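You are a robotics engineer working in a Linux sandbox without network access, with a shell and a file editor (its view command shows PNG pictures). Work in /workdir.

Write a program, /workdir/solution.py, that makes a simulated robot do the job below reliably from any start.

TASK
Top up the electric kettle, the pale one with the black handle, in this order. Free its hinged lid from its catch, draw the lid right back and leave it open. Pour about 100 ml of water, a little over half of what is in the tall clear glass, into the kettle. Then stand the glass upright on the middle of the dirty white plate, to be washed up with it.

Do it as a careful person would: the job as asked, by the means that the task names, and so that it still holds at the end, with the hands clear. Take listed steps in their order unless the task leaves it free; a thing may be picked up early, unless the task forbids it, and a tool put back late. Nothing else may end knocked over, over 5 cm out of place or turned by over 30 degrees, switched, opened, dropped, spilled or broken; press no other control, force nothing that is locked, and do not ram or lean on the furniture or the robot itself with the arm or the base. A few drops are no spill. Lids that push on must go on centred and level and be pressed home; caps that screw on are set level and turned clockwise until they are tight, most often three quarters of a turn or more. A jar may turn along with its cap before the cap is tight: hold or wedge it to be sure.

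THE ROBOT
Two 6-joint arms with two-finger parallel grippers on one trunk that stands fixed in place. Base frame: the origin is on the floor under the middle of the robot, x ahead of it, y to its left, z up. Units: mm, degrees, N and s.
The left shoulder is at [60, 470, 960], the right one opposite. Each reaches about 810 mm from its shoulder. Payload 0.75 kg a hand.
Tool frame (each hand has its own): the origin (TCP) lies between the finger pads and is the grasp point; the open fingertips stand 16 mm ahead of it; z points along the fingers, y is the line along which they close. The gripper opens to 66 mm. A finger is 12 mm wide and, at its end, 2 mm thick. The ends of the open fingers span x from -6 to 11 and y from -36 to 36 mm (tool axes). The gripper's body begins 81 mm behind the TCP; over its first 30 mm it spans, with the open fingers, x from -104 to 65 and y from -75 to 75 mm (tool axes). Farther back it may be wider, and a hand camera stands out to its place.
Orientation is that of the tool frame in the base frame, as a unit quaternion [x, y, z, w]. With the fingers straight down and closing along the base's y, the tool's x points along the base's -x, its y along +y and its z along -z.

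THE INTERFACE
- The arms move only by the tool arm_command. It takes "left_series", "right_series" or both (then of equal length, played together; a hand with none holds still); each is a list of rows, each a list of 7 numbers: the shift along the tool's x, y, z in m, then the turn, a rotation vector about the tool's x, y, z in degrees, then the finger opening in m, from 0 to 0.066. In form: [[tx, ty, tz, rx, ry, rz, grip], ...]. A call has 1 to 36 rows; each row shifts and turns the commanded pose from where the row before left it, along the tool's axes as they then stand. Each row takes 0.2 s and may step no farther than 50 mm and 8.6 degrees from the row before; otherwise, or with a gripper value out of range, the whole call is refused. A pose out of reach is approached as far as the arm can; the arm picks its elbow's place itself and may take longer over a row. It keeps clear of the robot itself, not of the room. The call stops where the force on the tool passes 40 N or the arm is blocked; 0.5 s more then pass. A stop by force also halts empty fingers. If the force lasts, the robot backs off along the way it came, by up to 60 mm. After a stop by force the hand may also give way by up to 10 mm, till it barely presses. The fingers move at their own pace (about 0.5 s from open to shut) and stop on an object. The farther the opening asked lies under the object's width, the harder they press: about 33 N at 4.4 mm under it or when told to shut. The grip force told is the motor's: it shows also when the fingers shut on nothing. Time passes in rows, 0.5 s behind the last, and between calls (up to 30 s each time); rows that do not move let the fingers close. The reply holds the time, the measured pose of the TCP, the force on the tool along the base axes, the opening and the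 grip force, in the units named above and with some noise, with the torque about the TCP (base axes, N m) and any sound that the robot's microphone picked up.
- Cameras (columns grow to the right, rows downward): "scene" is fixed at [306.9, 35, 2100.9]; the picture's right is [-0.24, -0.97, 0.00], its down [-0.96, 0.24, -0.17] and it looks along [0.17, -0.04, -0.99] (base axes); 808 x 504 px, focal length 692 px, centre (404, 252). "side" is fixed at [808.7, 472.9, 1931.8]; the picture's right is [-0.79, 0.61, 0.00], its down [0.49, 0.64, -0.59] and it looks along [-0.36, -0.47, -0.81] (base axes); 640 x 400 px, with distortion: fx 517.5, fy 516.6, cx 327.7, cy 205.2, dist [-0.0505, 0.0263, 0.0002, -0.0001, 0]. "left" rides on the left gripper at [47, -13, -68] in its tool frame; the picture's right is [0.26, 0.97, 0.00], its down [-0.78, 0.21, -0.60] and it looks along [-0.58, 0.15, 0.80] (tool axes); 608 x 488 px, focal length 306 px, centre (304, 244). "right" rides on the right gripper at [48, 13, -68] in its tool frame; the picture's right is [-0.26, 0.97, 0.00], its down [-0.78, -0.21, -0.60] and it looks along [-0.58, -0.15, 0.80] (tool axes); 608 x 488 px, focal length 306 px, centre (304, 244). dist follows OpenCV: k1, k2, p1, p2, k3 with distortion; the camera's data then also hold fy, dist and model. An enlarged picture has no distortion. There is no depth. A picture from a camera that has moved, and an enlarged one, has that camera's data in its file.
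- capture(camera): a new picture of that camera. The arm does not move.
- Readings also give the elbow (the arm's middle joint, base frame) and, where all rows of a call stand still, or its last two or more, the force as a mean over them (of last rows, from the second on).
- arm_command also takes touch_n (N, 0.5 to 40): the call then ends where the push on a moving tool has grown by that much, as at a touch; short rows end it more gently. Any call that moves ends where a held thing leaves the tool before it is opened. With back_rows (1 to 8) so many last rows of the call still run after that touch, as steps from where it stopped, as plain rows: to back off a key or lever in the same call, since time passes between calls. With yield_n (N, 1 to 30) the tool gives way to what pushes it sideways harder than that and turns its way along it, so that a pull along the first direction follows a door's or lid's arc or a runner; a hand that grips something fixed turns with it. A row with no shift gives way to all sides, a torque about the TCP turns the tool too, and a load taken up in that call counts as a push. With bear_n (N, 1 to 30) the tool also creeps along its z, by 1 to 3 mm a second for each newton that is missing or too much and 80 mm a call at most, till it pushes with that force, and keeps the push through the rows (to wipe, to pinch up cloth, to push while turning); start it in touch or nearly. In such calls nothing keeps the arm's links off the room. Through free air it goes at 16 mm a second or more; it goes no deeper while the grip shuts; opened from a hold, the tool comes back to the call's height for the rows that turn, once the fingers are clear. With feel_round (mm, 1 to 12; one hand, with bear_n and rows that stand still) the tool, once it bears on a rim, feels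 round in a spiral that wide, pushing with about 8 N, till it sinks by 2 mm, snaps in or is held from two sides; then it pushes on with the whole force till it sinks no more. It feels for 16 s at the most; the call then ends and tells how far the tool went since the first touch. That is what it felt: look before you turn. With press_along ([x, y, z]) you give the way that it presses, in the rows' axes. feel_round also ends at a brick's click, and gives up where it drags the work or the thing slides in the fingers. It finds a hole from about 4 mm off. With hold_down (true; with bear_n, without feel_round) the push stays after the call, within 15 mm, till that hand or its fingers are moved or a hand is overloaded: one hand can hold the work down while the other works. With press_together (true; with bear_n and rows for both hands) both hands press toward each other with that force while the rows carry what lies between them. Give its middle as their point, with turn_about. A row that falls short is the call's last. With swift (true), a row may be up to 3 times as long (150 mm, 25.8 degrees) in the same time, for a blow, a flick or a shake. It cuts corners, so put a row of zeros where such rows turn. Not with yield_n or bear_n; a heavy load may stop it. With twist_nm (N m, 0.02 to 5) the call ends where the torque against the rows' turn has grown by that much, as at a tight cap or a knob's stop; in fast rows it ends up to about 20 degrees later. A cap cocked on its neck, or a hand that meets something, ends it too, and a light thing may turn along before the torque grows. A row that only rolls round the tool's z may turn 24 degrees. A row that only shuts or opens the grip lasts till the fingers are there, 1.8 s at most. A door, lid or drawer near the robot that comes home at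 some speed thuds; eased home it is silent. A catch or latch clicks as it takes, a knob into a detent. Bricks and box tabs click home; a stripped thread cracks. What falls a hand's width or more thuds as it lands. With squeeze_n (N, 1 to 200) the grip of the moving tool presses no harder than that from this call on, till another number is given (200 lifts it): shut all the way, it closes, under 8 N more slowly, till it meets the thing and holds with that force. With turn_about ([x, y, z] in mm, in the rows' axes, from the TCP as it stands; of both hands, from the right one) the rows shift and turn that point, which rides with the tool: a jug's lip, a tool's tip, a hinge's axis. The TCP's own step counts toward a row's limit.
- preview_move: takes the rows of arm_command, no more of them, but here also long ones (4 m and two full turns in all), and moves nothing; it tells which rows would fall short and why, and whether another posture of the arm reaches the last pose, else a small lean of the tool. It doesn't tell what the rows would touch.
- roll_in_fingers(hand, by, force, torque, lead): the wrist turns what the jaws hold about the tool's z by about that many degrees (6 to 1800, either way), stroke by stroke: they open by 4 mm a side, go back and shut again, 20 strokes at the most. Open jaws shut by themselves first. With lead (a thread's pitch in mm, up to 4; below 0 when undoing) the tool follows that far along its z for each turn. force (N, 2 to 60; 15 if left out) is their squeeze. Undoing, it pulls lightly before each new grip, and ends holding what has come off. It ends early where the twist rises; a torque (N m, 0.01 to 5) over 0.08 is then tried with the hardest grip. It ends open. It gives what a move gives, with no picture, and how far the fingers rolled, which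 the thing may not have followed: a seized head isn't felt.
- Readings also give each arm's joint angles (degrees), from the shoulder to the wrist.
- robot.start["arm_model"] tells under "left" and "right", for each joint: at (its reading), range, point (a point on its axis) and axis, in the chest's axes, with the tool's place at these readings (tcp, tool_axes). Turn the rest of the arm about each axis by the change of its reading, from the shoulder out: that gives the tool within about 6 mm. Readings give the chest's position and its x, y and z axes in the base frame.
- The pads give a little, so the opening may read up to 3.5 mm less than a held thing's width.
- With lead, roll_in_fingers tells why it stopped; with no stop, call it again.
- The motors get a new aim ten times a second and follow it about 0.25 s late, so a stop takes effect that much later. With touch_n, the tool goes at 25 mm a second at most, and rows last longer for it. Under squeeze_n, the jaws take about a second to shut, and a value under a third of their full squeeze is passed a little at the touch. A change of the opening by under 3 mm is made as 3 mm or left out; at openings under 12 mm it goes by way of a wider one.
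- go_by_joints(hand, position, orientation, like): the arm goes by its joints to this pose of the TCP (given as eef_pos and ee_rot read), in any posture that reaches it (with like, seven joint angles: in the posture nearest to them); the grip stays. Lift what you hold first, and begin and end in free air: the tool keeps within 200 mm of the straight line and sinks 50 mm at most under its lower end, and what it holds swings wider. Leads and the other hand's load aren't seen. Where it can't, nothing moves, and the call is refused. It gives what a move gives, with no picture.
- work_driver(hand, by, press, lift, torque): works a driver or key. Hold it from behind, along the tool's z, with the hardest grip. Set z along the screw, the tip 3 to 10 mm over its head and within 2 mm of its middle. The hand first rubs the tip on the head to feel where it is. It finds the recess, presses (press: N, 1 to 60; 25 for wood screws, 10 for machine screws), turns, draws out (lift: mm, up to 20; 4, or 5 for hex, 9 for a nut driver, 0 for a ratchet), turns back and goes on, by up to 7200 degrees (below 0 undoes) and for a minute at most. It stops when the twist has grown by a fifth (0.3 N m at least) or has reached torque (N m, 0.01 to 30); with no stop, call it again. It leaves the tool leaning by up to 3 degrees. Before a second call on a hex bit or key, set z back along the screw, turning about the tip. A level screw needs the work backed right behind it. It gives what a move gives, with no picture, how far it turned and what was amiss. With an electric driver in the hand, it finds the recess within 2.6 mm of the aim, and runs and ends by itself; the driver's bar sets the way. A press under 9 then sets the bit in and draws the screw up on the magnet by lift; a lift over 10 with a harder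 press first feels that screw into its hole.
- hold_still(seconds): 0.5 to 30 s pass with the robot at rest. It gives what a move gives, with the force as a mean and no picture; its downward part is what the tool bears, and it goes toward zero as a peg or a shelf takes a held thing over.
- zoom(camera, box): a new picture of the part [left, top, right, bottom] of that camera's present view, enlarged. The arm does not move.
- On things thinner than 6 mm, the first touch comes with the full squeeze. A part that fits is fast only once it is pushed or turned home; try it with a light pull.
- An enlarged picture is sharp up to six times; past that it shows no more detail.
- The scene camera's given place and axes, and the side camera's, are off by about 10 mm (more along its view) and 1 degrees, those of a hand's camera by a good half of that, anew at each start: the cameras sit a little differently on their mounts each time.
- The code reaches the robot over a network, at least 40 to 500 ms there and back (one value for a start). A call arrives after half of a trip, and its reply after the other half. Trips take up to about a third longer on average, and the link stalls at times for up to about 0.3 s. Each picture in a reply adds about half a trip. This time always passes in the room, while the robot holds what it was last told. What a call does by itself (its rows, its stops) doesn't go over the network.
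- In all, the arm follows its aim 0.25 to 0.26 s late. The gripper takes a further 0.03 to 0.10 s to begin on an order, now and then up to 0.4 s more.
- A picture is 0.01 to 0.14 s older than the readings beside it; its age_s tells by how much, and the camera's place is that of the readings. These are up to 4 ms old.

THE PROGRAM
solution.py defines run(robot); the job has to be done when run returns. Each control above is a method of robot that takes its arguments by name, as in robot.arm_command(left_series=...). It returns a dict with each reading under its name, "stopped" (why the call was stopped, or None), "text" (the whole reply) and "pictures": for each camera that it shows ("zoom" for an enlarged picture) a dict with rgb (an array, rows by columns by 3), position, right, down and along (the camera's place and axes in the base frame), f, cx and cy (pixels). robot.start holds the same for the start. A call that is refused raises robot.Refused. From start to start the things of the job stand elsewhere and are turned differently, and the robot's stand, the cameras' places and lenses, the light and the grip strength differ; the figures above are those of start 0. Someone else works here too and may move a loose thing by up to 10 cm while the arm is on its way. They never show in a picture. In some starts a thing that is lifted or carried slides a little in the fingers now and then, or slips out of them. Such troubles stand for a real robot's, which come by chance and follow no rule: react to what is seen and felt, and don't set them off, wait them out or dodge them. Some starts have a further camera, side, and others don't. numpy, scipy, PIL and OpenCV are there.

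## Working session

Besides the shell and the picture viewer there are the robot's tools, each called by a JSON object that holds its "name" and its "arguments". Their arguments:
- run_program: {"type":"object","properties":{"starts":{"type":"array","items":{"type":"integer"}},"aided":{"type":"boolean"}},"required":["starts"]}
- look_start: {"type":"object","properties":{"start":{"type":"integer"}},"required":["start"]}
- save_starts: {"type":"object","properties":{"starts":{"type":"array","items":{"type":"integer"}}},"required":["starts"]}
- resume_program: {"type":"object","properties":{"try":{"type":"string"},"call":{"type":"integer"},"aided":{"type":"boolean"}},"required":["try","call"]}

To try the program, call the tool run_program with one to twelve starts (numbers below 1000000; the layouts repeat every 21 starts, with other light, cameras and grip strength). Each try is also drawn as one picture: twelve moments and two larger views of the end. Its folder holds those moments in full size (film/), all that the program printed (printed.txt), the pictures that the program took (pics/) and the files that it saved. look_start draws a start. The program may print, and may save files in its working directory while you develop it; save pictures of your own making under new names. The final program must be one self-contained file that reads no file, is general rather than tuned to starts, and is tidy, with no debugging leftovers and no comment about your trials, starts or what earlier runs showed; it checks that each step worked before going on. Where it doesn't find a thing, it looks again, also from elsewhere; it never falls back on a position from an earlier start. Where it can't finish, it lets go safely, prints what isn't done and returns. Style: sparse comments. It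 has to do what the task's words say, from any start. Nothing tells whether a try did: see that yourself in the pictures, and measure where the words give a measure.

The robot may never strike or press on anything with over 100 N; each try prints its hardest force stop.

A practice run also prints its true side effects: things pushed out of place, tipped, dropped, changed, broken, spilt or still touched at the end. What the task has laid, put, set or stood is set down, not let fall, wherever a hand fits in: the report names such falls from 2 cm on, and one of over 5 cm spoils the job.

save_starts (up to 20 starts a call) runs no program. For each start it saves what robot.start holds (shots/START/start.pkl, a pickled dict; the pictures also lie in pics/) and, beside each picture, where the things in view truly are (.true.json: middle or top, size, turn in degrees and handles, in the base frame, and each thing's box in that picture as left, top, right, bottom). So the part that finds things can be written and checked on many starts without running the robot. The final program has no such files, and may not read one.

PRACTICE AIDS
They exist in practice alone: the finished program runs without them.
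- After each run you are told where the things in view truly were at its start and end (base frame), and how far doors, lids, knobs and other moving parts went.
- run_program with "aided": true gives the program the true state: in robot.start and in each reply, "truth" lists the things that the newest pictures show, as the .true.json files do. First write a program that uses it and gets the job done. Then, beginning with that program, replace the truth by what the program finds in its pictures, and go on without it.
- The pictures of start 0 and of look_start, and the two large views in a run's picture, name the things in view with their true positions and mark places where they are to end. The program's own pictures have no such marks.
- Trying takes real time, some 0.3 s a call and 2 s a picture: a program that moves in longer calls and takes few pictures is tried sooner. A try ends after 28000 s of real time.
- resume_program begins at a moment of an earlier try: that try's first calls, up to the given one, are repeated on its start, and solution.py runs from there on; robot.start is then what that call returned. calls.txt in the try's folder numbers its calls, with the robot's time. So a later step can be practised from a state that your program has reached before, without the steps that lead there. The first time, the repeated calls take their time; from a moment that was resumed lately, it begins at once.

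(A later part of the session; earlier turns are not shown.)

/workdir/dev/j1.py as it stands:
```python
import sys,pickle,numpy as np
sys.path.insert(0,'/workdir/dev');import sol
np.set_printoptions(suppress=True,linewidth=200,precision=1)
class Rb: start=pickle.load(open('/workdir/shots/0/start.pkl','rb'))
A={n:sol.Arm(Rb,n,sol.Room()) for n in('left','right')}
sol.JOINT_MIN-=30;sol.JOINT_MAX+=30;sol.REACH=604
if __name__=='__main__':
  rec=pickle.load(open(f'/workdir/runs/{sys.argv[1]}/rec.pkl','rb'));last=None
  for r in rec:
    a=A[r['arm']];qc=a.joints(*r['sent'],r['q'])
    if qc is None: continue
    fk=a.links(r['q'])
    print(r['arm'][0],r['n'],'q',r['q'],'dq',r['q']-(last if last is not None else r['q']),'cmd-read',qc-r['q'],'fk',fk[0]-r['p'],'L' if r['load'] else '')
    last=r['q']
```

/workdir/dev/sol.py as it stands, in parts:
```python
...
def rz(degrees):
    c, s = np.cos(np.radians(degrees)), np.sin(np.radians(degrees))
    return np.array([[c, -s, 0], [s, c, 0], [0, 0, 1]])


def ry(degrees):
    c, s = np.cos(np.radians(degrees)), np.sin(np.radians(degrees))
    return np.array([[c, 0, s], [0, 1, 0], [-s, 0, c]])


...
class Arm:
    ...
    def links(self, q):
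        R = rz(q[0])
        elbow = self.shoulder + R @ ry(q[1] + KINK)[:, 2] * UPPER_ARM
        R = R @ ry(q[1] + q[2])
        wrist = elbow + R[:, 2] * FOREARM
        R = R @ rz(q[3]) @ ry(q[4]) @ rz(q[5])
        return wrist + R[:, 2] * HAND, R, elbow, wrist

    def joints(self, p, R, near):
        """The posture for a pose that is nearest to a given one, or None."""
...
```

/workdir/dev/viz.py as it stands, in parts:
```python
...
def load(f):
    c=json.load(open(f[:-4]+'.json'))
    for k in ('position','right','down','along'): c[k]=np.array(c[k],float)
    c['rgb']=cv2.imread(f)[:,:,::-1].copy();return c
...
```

{"name": "run_program", "arguments": {"starts": [7,4,8,10], "aided": true}}

```text
start 7: the program ran to its end; ended at 164 s after 128 calls; force stops 0; side effects: glass is still touched; picture: runs/012_start7/film.png
truly, at the start (base frame, mm): kettle lid middle [367.0, 38.0, 1109.0], turned to -0.0 degrees (shut 0.0, open 82.0); tall glass middle [519.0, -167.0, 985.0], turned 144.0 degrees; electric kettle middle [390.0, 54.0, 1008.0], turned 37.0 degrees; plate top [430.0, -370.0, 916.0], turned -90.0 degrees; dinner plate middle [430.0, -370.0, 922.0], turned -90.0 degrees; dial middle [570.0, 570.0, 958.0], turned to 0.0 degrees (shut 0.0, open 355.0); dish brush middle [560.0, -555.0, 930.0], turned -82.0 degrees; kitchen timer middle [570.0, 570.0, 927.0], turned -65.0 degrees; fork middle [625.0, -555.0, 921.0], turned -87.0 degrees; cutlery drawer middle [489.0, -468.0, 774.0], slid to 0.0 (shut 0.0, open 420.0)
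truly, at the end (base frame, mm): kettle lid middle [367.0, 38.0, 1109.0], turned to -0.0 degrees (shut 0.0, open 82.0); tall glass middle [691.0, -309.0, 1194.0], turned 150.0 degrees; electric kettle middle [390.0, 54.0, 1008.0], turned 37.0 degrees; plate top [430.0, -370.0, 916.0], turned -90.0 degrees; spray bottle trigger middle [945.0, -394.0, 1135.0], turned to -0.0 degrees (shut 0.0, open 20.0); kitchen roll middle [930.0, -295.0, 1025.0], turned -90.0 degrees; spray bottle middle [950.0, -430.0, 1045.0], turned -82.0 degrees; sugar bowl lid middle [930.0, -170.0, 986.0], turned -90.0 degrees; sponge middle [830.0, -500.0, 926.0]; mug middle [770.0, -60.0, 957.0], turned -115.0 degrees; sugar bowl middle [930.0, -170.0, 942.0], turned -90.0 degrees; dinner plate middle [430.0, -370.0, 922.0], turned -90.0 degrees; lid middle [940.0, -50.0, 1017.0], turned -86.0 degrees; fork middle [625.0, -555.0, 921.0], turned -87.0 degrees; dish brush middle [560.0, -555.0, 930.0], turned -82.0 degrees; dial middle [570.0, 570.0, 958.0], turned to 0.0 degrees (shut 0.0, open 355.0)
truly, parts that move: kettle lid turns from 0 (shut) to 82 (open) degrees: -0 at the start, -0 to -0 on the way, -0 at the end; dial turns from 0 (shut) to 355 (open) degrees: 0 at the start, 0 to 0 on the way, 0 at the end; cutlery drawer slides from 0 (shut) to 420 (open) mm: 0 at the start, 0 to 0 on the way, 0 at the end; kettle switch turns from 0 (shut) to 14 (open) degrees: -0 at the start, -0 to -0 on the way, -0 at the end; spray bottle trigger turns from 0 (shut) to 20 (open) degrees: -0 at the start, -0 to -0 on the way, -0 at the end
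Traceback (most recent call last):
  File "solution.py", line 1342, in run
    try: _run(_Spy(robot))
         ~~~~^^^^^^^^^^^^^
  File "solution.py", line 1254, in run
    job.work()
    ~~~~~~~~^^
  File "solution.py", line 1371, in _work
    R.follow([(p, M)], 20, 3); wiggle(R, 2)
                               ~~~~~~^^^^^^
  File "solution.py", line 1355, in wiggle
    q = q0 + s * k
        ~~~^~~~~~~
TypeError: unsupported operand type(s) for +: 'NoneType' and 'float'

start 4: the program ran to its end; ended at 167 s after 128 calls; force stops 0; side effects: glass is still touched; glass does not stay where it was left; picture: runs/012_start4/film.png
truly, at the start (base frame, mm): kettle lid middle [411.0, 102.0, 1109.0], turned to -0.0 degrees (shut 0.0, open 82.0); tall glass middle [438.0, -144.0, 985.0], turned 158.0 degrees; electric kettle middle [428.0, 79.0, 1008.0], turned -53.0 degrees; plate top [430.0, -370.0, 916.0], turned -90.0 degrees; dinner plate middle [430.0, -370.0, 922.0], turned -90.0 degrees; dial middle [570.0, 570.0, 958.0], turned to 0.0 degrees (shut 0.0, open 355.0); dish brush middle [560.0, -555.0, 930.0], turned -82.0 degrees; kitchen timer middle [570.0, 570.0, 927.0], turned -65.0 degrees; fork middle [625.0, -555.0, 921.0], turned -87.0 degrees; cutlery drawer middle [489.0, -468.0, 774.0], slid to 0.0 (shut 0.0, open 420.0)
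truly, at the end (base frame, mm): kettle lid middle [411.0, 102.0, 1109.0], turned to -0.0 degrees (shut 0.0, open 82.0); tall glass middle [708.0, -307.0, 1206.0], turned 155.0 degrees; electric kettle middle [428.0, 79.0, 1008.0], turned -53.0 degrees; plate top [430.0, -370.0, 916.0], turned -90.0 degrees; spray bottle trigger middle [945.0, -394.0, 1135.0], turned to -0.0 degrees (shut 0.0, open 20.0); kitchen roll middle [930.0, -295.0, 1025.0], turned -90.0 degrees; spray bottle middle [950.0, -430.0, 1045.0], turned -82.0 degrees; sugar bowl lid middle [930.0, -170.0, 986.0], turned -90.0 degrees; sponge middle [830.0, -500.0, 926.0]; mug middle [770.0, -60.0, 957.0], turned -115.0 degrees; sugar bowl middle [930.0, -170.0, 942.0], turned -90.0 degrees; lid middle [940.0, -50.0, 1017.0], turned -86.0 degrees; fork middle [625.0, -555.0, 921.0], turned -87.0 degrees; dinner plate middle [430.0, -370.0, 922.0], turned -90.0 degrees; dial middle [570.0, 570.0, 958.0], turned to 0.0 degrees (shut 0.0, open 355.0); dish brush middle [560.0, -555.0, 930.0], turned -82.0 degrees
truly, parts that move: kettle lid turns from 0 (shut) to 82 (open) degrees: -0 at the start, -0 to -0 on the way, -0 at the end; dial turns from 0 (shut) to 355 (open) degrees: 0 at the start, 0 to 0 on the way, 0 at the end; cutlery drawer slides from 0 (shut) to 420 (open) mm: 0 at the start, 0 to 0 on the way, 0 at the end; kettle switch turns from 0 (shut) to 14 (open) degrees: -0 at the start, -0 to -0 on the way, -0 at the end; spray bottle trigger turns from 0 (shut) to 20 (open) degrees: -0 at the start, -0 to -0 on the way, -0 at the end
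Traceback (most recent call last):
  File "solution.py", line 1342, in run
    try: _run(_Spy(robot))
         ~~~~^^^^^^^^^^^^^
  File "solution.py", line 1254, in run
    job.work()
    ~~~~~~~~^^
  File "solution.py", line 1371, in _work
    R.follow([(p, M)], 20, 3); wiggle(R, 2)
                               ~~~~~~^^^^^^
  File "solution.py", line 1355, in wiggle
    q = q0 + s * k
        ~~~^~~~~~~
TypeError: unsupported operand type(s) for +: 'NoneType' and 'float'

start 8: the program ran to its end; ended at 200 s after 135 calls; force stops 0; side effects: glass is still touched; picture: runs/012_start8/film.png
truly, at the start (base frame, mm): kettle lid middle [403.0, 176.0, 1109.0], turned to -0.0 degrees (shut 0.0, open 82.0); tall glass middle [429.0, -13.0, 985.0], turned -7.0 degrees; electric kettle middle [431.0, 182.0, 1008.0], turned 14.0 degrees; plate top [430.0, -270.0, 916.0], turned -90.0 degrees; dinner plate middle [430.0, -270.0, 922.0], turned -90.0 degrees; dish brush middle [560.0, -455.0, 930.0], turned -82.0 degrees; dial middle [570.0, 670.0, 958.0], turned to 0.0 degrees (shut 0.0, open 355.0); kitchen timer middle [570.0, 670.0, 927.0], turned -65.0 degrees; fork middle [625.0, -455.0, 921.0], turned -87.0 degrees; cutlery drawer middle [489.0, -369.0, 774.0], slid to 0.0 (shut 0.0, open 420.0)
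truly, at the end (base frame, mm): kettle lid middle [403.0, 176.0, 1109.0], turned to -0.0 degrees (shut 0.0, open 82.0); tall glass middle [698.0, -298.0, 1205.0], turned -26.0 degrees; electric kettle middle [431.0, 182.0, 1008.0], turned 14.0 degrees; plate top [430.0, -270.0, 916.0], turned -90.0 degrees; kitchen roll middle [930.0, -195.0, 1025.0], turned -90.0 degrees; spray bottle middle [950.0, -330.0, 1045.0], turned -82.0 degrees; sponge middle [830.0, -400.0, 926.0]; fork middle [625.0, -455.0, 921.0], turned -87.0 degrees; dish brush middle [560.0, -455.0, 930.0], turned -82.0 degrees; dinner plate middle [430.0, -270.0, 922.0], turned -90.0 degrees; sugar bowl lid middle [930.0, -70.0, 986.0], turned -90.0 degrees; sugar bowl middle [930.0, -70.0, 942.0], turned -90.0 degrees; sterilising fluid bottle middle [939.0, -584.0, 997.0], turned -2.0 degrees; mug middle [770.0, 40.0, 957.0], turned -115.0 degrees; mug middle [750.0, -668.0, 957.0], turned -90.0 degrees; dial middle [570.0, 670.0, 958.0], turned to 0.0 degrees (shut 0.0, open 355.0)
truly, parts that move: kettle lid turns from 0 (shut) to 82 (open) degrees: -0 at the start, -0 to -0 on the way, -0 at the end; dial turns from 0 (shut) to 355 (open) degrees: 0 at the start, 0 to 0 on the way, 0 at the end; cutlery drawer slides from 0 (shut) to 420 (open) mm: 0 at the start, 0 to 0 on the way, 0 at the end; kettle switch turns from 0 (shut) to 14 (open) degrees: -0 at the start, -0 to -0 on the way, -0 at the end
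Traceback (most recent call last):
  File "solution.py", line 1342, in run
    try: _run(_Spy(robot))
         ~~~~^^^^^^^^^^^^^
  File "solution.py", line 1254, in run
    job.work()
    ~~~~~~~~^^
  File "solution.py", line 1371, in _work
    R.follow([(p, M)], 20, 3); wiggle(R, 2)
                               ~~~~~~^^^^^^
  File "solution.py", line 1355, in wiggle
    q = q0 + s * k
        ~~~^~~~~~~
TypeError: unsupported operand type(s) for +: 'NoneType' and 'float'

start 10: the program ran to its end; ended at 182 s after 131 calls; force stops 0; side effects: glass is still touched; picture: runs/012_start10/film.png
truly, at the start (base frame, mm): kettle lid middle [366.0, 103.0, 1109.0], turned to -0.0 degrees (shut 0.0, open 82.0); tall glass middle [409.0, -119.0, 985.0], turned -71.0 degrees; electric kettle middle [338.0, 103.0, 1008.0], turned -178.0 degrees; plate top [430.0, -370.0, 916.0], turned -90.0 degrees; dinner plate middle [430.0, -370.0, 922.0], turned -90.0 degrees; dial middle [570.0, 570.0, 958.0], turned to 0.0 degrees (shut 0.0, open 355.0); kettle switch middle [310.0, 199.0, 932.0], turned to -0.0 degrees (shut 0.0, open 14.0); dish brush middle [560.0, -555.0, 930.0], turned -82.0 degrees; kitchen timer middle [570.0, 570.0, 927.0], turned -65.0 degrees; fork middle [625.0, -555.0, 921.0], turned -87.0 degrees; cutlery drawer middle [489.0, -468.0, 774.0], slid to 0.0 (shut 0.0, open 420.0)
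truly, at the end (base frame, mm): kettle lid middle [366.0, 103.0, 1109.0], turned to -0.0 degrees (shut 0.0, open 82.0); tall glass middle [708.0, -297.0, 1191.0], turned -81.0 degrees; electric kettle middle [338.0, 103.0, 1008.0], turned -178.0 degrees; plate top [430.0, -370.0, 916.0], turned -90.0 degrees; spray bottle trigger middle [945.0, -394.0, 1135.0], turned to -0.0 degrees (shut 0.0, open 20.0); kitchen roll middle [930.0, -295.0, 1025.0], turned -90.0 degrees; sugar bowl lid middle [930.0, -170.0, 986.0], turned -90.0 degrees; spray bottle middle [950.0, -430.0, 1045.0], turned -82.0 degrees; mug middle [770.0, -60.0, 957.0], turned -115.0 degrees; sponge middle [830.0, -500.0, 926.0]; sugar bowl middle [930.0, -170.0, 942.0], turned -90.0 degrees; lid middle [940.0, -50.0, 1017.0], turned -86.0 degrees; dinner plate middle [430.0, -370.0, 922.0], turned -90.0 degrees; fork middle [625.0, -555.0, 921.0], turned -87.0 degrees; tea tin middle [940.0, -50.0, 966.0], turned -86.0 degrees; dish brush middle [560.0, -555.0, 930.0], turned -82.0 degrees
truly, parts that move: kettle lid turns from 0 (shut) to 82 (open) degrees: -0 at the start, -0 to -0 on the way, -0 at the end; dial turns from 0 (shut) to 355 (open) degrees: 0 at the start, 0 to 0 on the way, 0 at the end; kettle switch turns from 0 (shut) to 14 (open) degrees: -0 at the start, -0 to -0 on the way, -0 at the end; cutlery drawer slides from 0 (shut) to 420 (open) mm: 0 at the start, 0 to 0 on the way, 0 at the end; spray bottle trigger turns from 0 (shut) to 20 (open) degrees: -0 at the start, -0 to -0 on the way, -0 at the end
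Traceback (most recent call last):
  File "solution.py", line 1342, in run
    try: _run(_Spy(robot))
         ~~~~^^^^^^^^^^^^^
  File "solution.py", line 1254, in run
    job.work()
    ~~~~~~~~^^
  File "solution.py", line 1371, in _work
    R.follow([(p, M)], 20, 3); wiggle(R, 2)
                               ~~~~~~^^^^^^
  File "solution.py", line 1355, in wiggle
    q = q0 + s * k
        ~~~^~~~~~~
TypeError: unsupported operand type(s) for +: 'NoneType' and 'float'
```

```bash
cd /workdir; cat > dev/j2.py <<'E'
from j1 import *
np.set_printoptions(precision=2)
def axes(a,q):
    R1=sol.rz(q[0]);p,R,e,w=a.links(q);R3=R1@sol.ry(q[1]+q[2]);R4=R3@sol.rz(q[3])
    return np.array([sol.UP,R1[:,1],R1[:,1],R3[:,2],R4[:,1],R[:,2]]),np.array([a.shoulder,a.shoulder,e,w,w,w]),p,R,e,w
def lever(a,q,pt):
    ax,at,*_=axes(a,q);return (np.cross(ax,pt-at)@-sol.UP)/1000   # torque per newton of weight
for st in (7,4,8,10):
  rec=pickle.load(open(f'/workdir/runs/012_start{st}/rec.pkl','rb'))
  rec=[r for r in rec if np.abs(r.get('dir',0)).sum()>0]
  print('start',st)
  for i in range(0,len(rec)-3,4):
    G=rec[i:i+4];a=A[G[0]['arm']]
    E=np.array([a.joints(*r['sent'],r['q'])-r['q'] for r in G if a.joints(*r['sent'],r['q']) is not None]);S=np.array([r['dir'] for r in G])
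    if len(E)<4: continue
    q=np.mean([r['q'] for r in G],0);p,R,e,w=a.links(q)
    print(G[0]['arm'][0],'L' if G[0]['load'] else ' ',q.round(),'mid',E.mean(0),'half',(E*S).mean(0),'lever tcp',lever(a,q,p)[1:5],'wrist',lever(a,q,w)[1:3])
E
cd dev; python3 j2.py
```

```text
start 7
l   [ -0. -56. 116.   0.  52.   0.] mid [ 0.1  -0.13 -0.28 -0.22 -0.25 -0.03] half [0.55 0.52 0.47 0.68 0.2  0.48] lever tcp [ 0.23  0.45 -0.    0.18] wrist [0.05 0.26]
l   [ -5. -19. 100.  40.  40.   0.] mid [ 0.   -0.9  -0.25  0.22 -0.25 -0.27] half [0.05 0.8  0.5  0.22 0.1  0.28] lever tcp [ 0.42  0.46 -0.08  0.14] wrist [0.25 0.3 ]
l   [ -5.   6.  60. -60.  45.  30.] mid [ 0.12 -1.13 -0.47 -0.37  0.15  0.1 ] half [0.17 0.92 0.33 0.02 0.25 0.25] lever tcp [0.53 0.43 0.11 0.12] wrist [0.37 0.28]
l   [-10.  22.  45.   0.  30.   0.] mid [-0.02 -1.65 -0.22  0.   -0.3  -0.1 ] half [ 0.13  1.2   0.52 -0.    0.25 -0.  ] lever tcp [ 0.64  0.47 -0.    0.2 ] wrist [0.44 0.28]
l   [  0. -34. 130.  -0. -24.   0.] mid [ 0.   -0.53 -0.2   0.13 -0.52 -0.15] half [0.05 0.68 0.45 0.27 0.38 0.4 ] lever tcp [ 0.37  0.49 -0.    0.19] wrist [0.18 0.3 ]
r L [  2. -15.  99.  38.  50. -51.] mid [-0.02 -1.46 -0.82  0.44 -0.12  0.24] half [0.13 0.88 0.55 0.22 0.35 0.33] lever tcp [ 0.42  0.44 -0.09  0.12] wrist [0.28 0.3 ]
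r L [  7.  12.  68.  32.  51. -43.] mid [ 0.04 -2.17 -0.67  0.3  -0.29  0.27] half [0.21 1.22 0.33 0.37 0.15 0.3 ] lever tcp [ 0.57  0.44 -0.08  0.13] wrist [0.42 0.3 ]
start 4
l   [  0. -56. 116.  -0.  52.   0.] mid [-0.28  0.07 -0.45  0.35 -0.17 -0.4 ] half [-0.22  0.47  0.45 -0.35  0.23  0.4 ] lever tcp [0.23 0.45 0.   0.18] wrist [0.05 0.26]
l   [ -5. -19. 100.  40.  40.  -0.] mid [-0.1  -0.93 -0.47 -0.05  0.07  0.02] half [0.15 0.73 0.48 0.25 0.13 0.13] lever tcp [ 0.42  0.46 -0.08  0.14] wrist [0.26 0.3 ]
l   [ -5.   6.  60. -60.  45.  30.] mid [-0.03 -1.35 -0.22 -0.22 -0.18  0.  ] half [ 0.17  0.85  0.38  0.13  0.08 -0.1 ] lever tcp [0.53 0.43 0.11 0.12] wrist [0.37 0.28]
l   [-10.  22.  45.   0.  30.  -0.] mid [ 0.1  -1.5  -0.35 -0.33 -0.15  0.18] half [0.2  1.1  0.35 0.37 0.35 0.37] lever tcp [ 0.64  0.47 -0.    0.2 ] wrist [0.44 0.28]
l   [  0. -34. 130.   0. -25.  -0.] mid [-0.1  -0.65 -0.18 -0.43 -0.37  0.4 ] half [ 0.1   0.7   0.52 -0.02  0.23 -0.  ] lever tcp [0.37 0.49 0.   0.19] wrist [0.18 0.3 ]
r L [  2. -17. 103.  43.  46. -54.] mid [-0.05 -1.4  -0.67  0.76 -0.3   0.03] half [0.1  0.88 0.57 0.26 0.4  0.3 ] lever tcp [ 0.42  0.45 -0.1   0.11] wrist [0.27 0.3 ]
r L [  6.  10.  73.  37.  45. -46.] mid [-0.18 -2.05 -0.59  0.87 -0.43 -0.19] half [0.24 1.19 0.52 0.35 0.35 0.34] lever tcp [ 0.56  0.45 -0.09  0.13] wrist [0.41 0.3 ]
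start 8
l   [  0. -56. 116.  -0.  52.   0.] mid [-0.08 -0.1  -0.25  0.08 -0.35 -0.08] half [-0.07  0.65  0.45 -0.17  0.2  -0.82] lever tcp [0.23 0.45 0.   0.18] wrist [0.05 0.26]
l   [ -5. -19. 100.  40.  40.   0.] mid [ 0.   -0.88 -0.27  0.2  -0.12 -0.15] half [0.15 0.82 0.62 0.45 0.42 0.3 ] lever tcp [ 0.42  0.46 -0.08  0.14] wrist [0.25 0.3 ]
l   [ -5.   6.  60. -60.  45.  30.] mid [ 0.1  -1.43 -0.07 -0.37 -0.13  0.15] half [0.1  0.92 0.48 0.28 0.08 0.05] lever tcp [0.53 0.43 0.11 0.12] wrist [0.37 0.28]
l   [-10.  22.  45.   0.  30.  -0.] mid [-0.02 -1.7   0.   -0.1  -0.38  0.03] half [0.18 1.2  0.2  0.15 0.22 0.22] lever tcp [ 0.64  0.47 -0.    0.2 ] wrist [0.44 0.28]
l   [  0. -34. 130.  -0. -25.   0.] mid [-0.02 -0.68 -0.33  0.07 -0.25 -0.07] half [0.12 0.83 0.47 0.27 0.25 0.18] lever tcp [ 0.37  0.49 -0.    0.19] wrist [0.18 0.3 ]
r L [  2. -16. 100.  39.  49. -42.] mid [-0.11 -1.54 -0.49  0.63 -0.47  0.06] half [0.12 0.85 0.42 0.28 0.35 0.09] lever tcp [ 0.42  0.44 -0.09  0.12] wrist [0.27 0.3 ]
r L [  6.  12.  70.  34.  49. -34.] mid [ 0.   -2.19 -0.51  0.48 -0.42  0.1 ] half [0.14 1.13 0.42 0.15 0.35 0.15] lever tcp [ 0.56  0.45 -0.08  0.13] wrist [0.42 0.3 ]
start 10
l   [ -0. -56. 116.  -0.  52.   0.] mid [ 0.02 -0.   -0.33  0.1  -0.35 -0.13] half [-0.62  0.55  0.47 -0.85  0.2   0.03] lever tcp [0.23 0.45 0.   0.18] wrist [0.05 0.26]
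l   [ -5. -19. 100.  40.  40.  -0.] mid [ 0.1  -1.03 -0.25 -0.02 -0.28  0.2 ] half [0.15 0.93 0.65 0.07 0.33 0.25] lever tcp [ 0.42  0.46 -0.08  0.14] wrist [0.26 0.3 ]
l   [ -5.   6.  60. -60.  45.  30.] mid [ 0.07 -1.28 -0.22 -0.5  -0.2   0.3 ] half [0.12 0.92 0.43 0.2  0.15 0.05] lever tcp [0.53 0.43 0.11 0.12] wrist [0.37 0.28]
l   [-10.  22.  45.  -0.  30.   0.] mid [-0.05 -1.6  -0.25  0.08 -0.38 -0.1 ] half [0.15 1.   0.5  0.22 0.02 0.25] lever tcp [0.64 0.47 0.   0.2 ] wrist [0.44 0.28]
l   [  0. -34. 130.   0. -25.  -0.] mid [-0.1  -0.65 -0.38 -0.25 -0.07  0.13] half [0.2  0.6  0.47 0.15 0.38 0.07] lever tcp [0.37 0.49 0.   0.19] wrist [0.18 0.3 ]
r L [  2. -17. 102.  43.  46. -52.] mid [ 0.07 -1.45 -0.6   0.53 -0.4   0.06] half [0.08 1.02 0.61 0.44 0.27 0.4 ] lever tcp [ 0.42  0.45 -0.1   0.11] wrist [0.27 0.3 ]
r L [  6.  10.  73.  37.  45. -44.] mid [ 0.05 -2.04 -0.82  0.28 -0.39  0.22] half [0.13 1.14 0.48 0.07 0.36 0.07] lever tcp [ 0.56  0.45 -0.09  0.13] wrist [0.41 0.3 ]
```

```bash
cd /workdir; python3 dev/show.py s=1.3 c=2 011_start7 8 10 12 011_start3 12
```

```text
(no output)
```

View /workdir/pics/z.png

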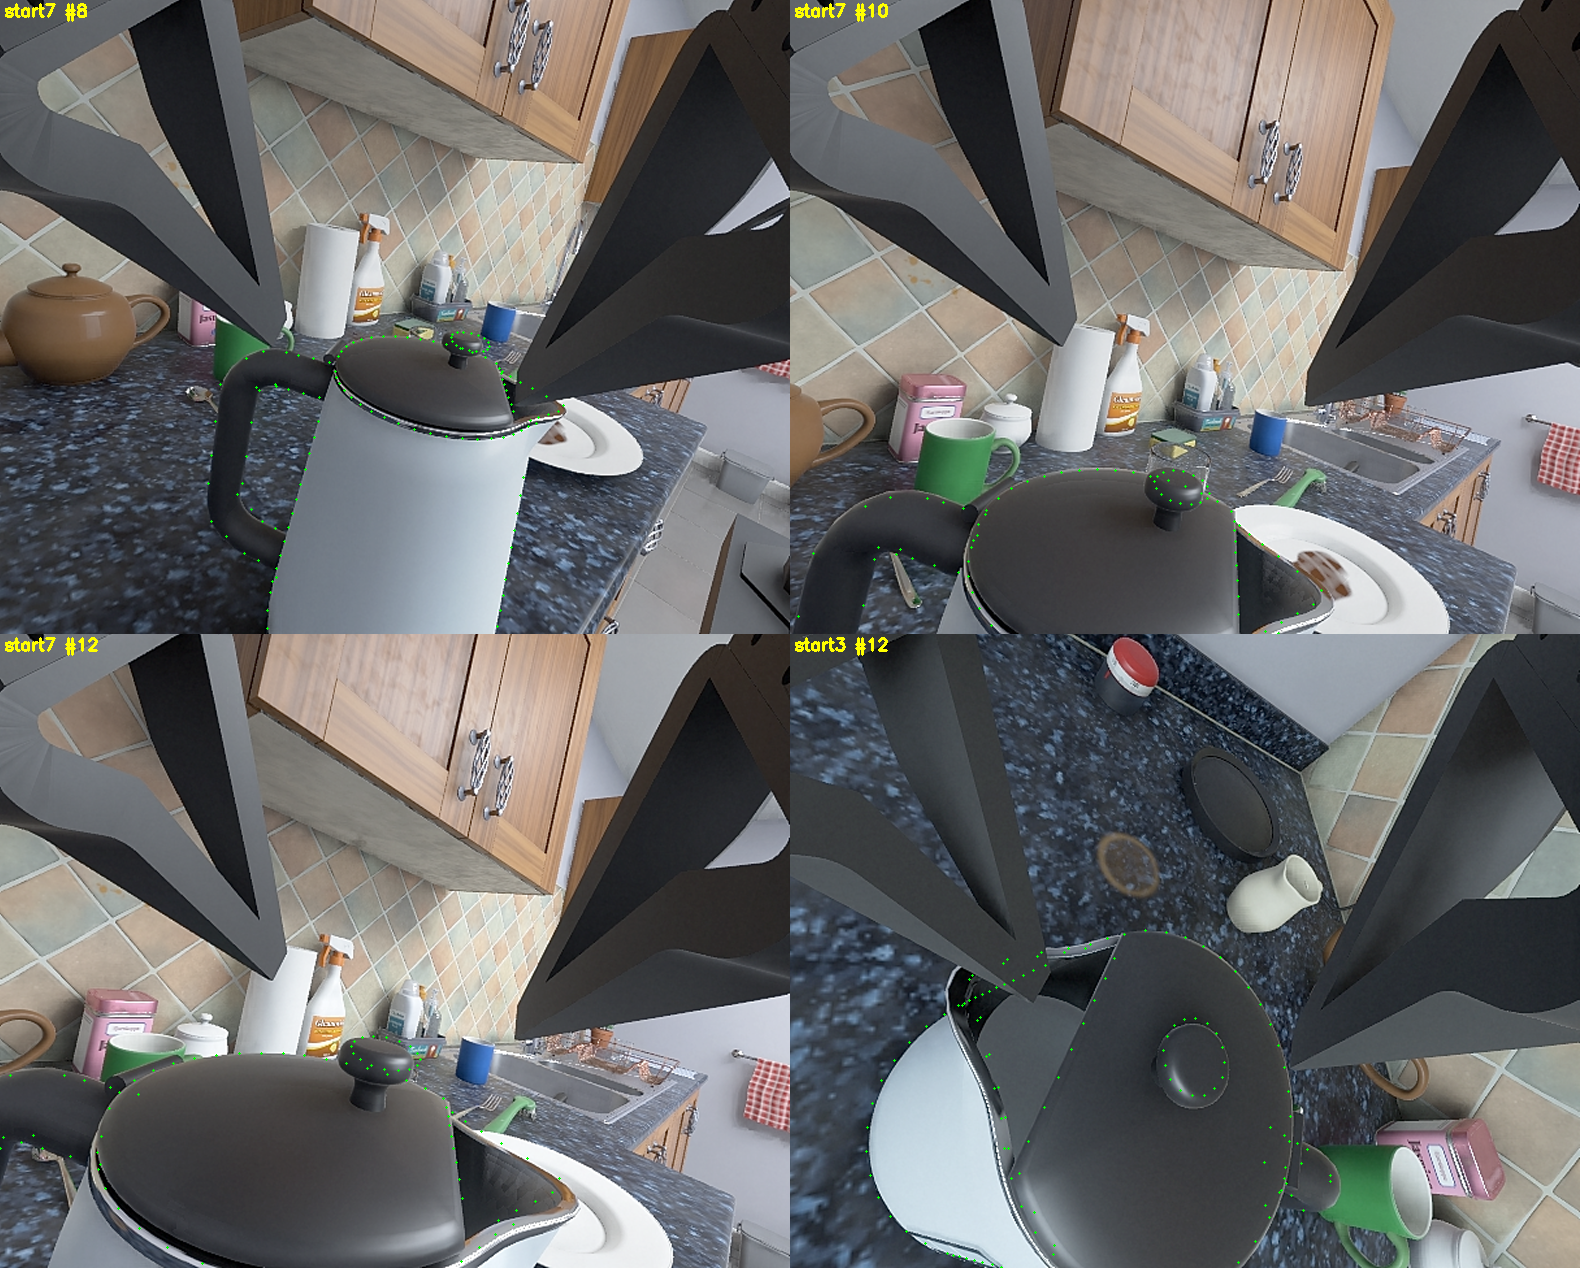

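```bash
cd /workdir; python3 -c "
import pickle
r=pickle.load(open('runs/012_start7/rec.pkl','rb'))[-1]['T']
for k in ('tall glass','electric kettle','kettle lid','plate top'): print(r[k])
"; python3 dev/show.py s=1.3 c=3 010_start7 24 29 35 30 31 32
```

```text
{'name': 'tall glass', 'centre': [691.0, -309.0, 1194.0], 'size': [64.0, 62.0, 150.0], 'yaw': 150.0, 'tilt': 1, 'foot_top_z': [1119.0, 1270.0]}
{'name': 'electric kettle', 'centre': [390.0, 54.0, 1008.0], 'size': [219.0, 156.0, 196.0], 'yaw': 37.0, 'tilt': 0, 'foot_top_z': [910.0, 1106.0], 'handles': [[464.0, 111.0, 1023.0]]}
{'name': 'kettle lid', 'centre': [367.0, 38.0, 1109.0], 'handles': [[355.0, 27.0, 1132.0]], 'moves': 'turns', 'axis': [-0.61, 0.8, 0.0], 'pivot': [414.0, 72.0, 1109.0], 'now': -0.0, 'shut_open': [0.0, 82.0]}Traceback (most recent call last):
  File "<string>", line 4, in <module>
    for k in ('tall glass','electric kettle','kettle lid','plate top'): print(r[k])
                                                                              ~^^^
KeyError: 'plate top'
```

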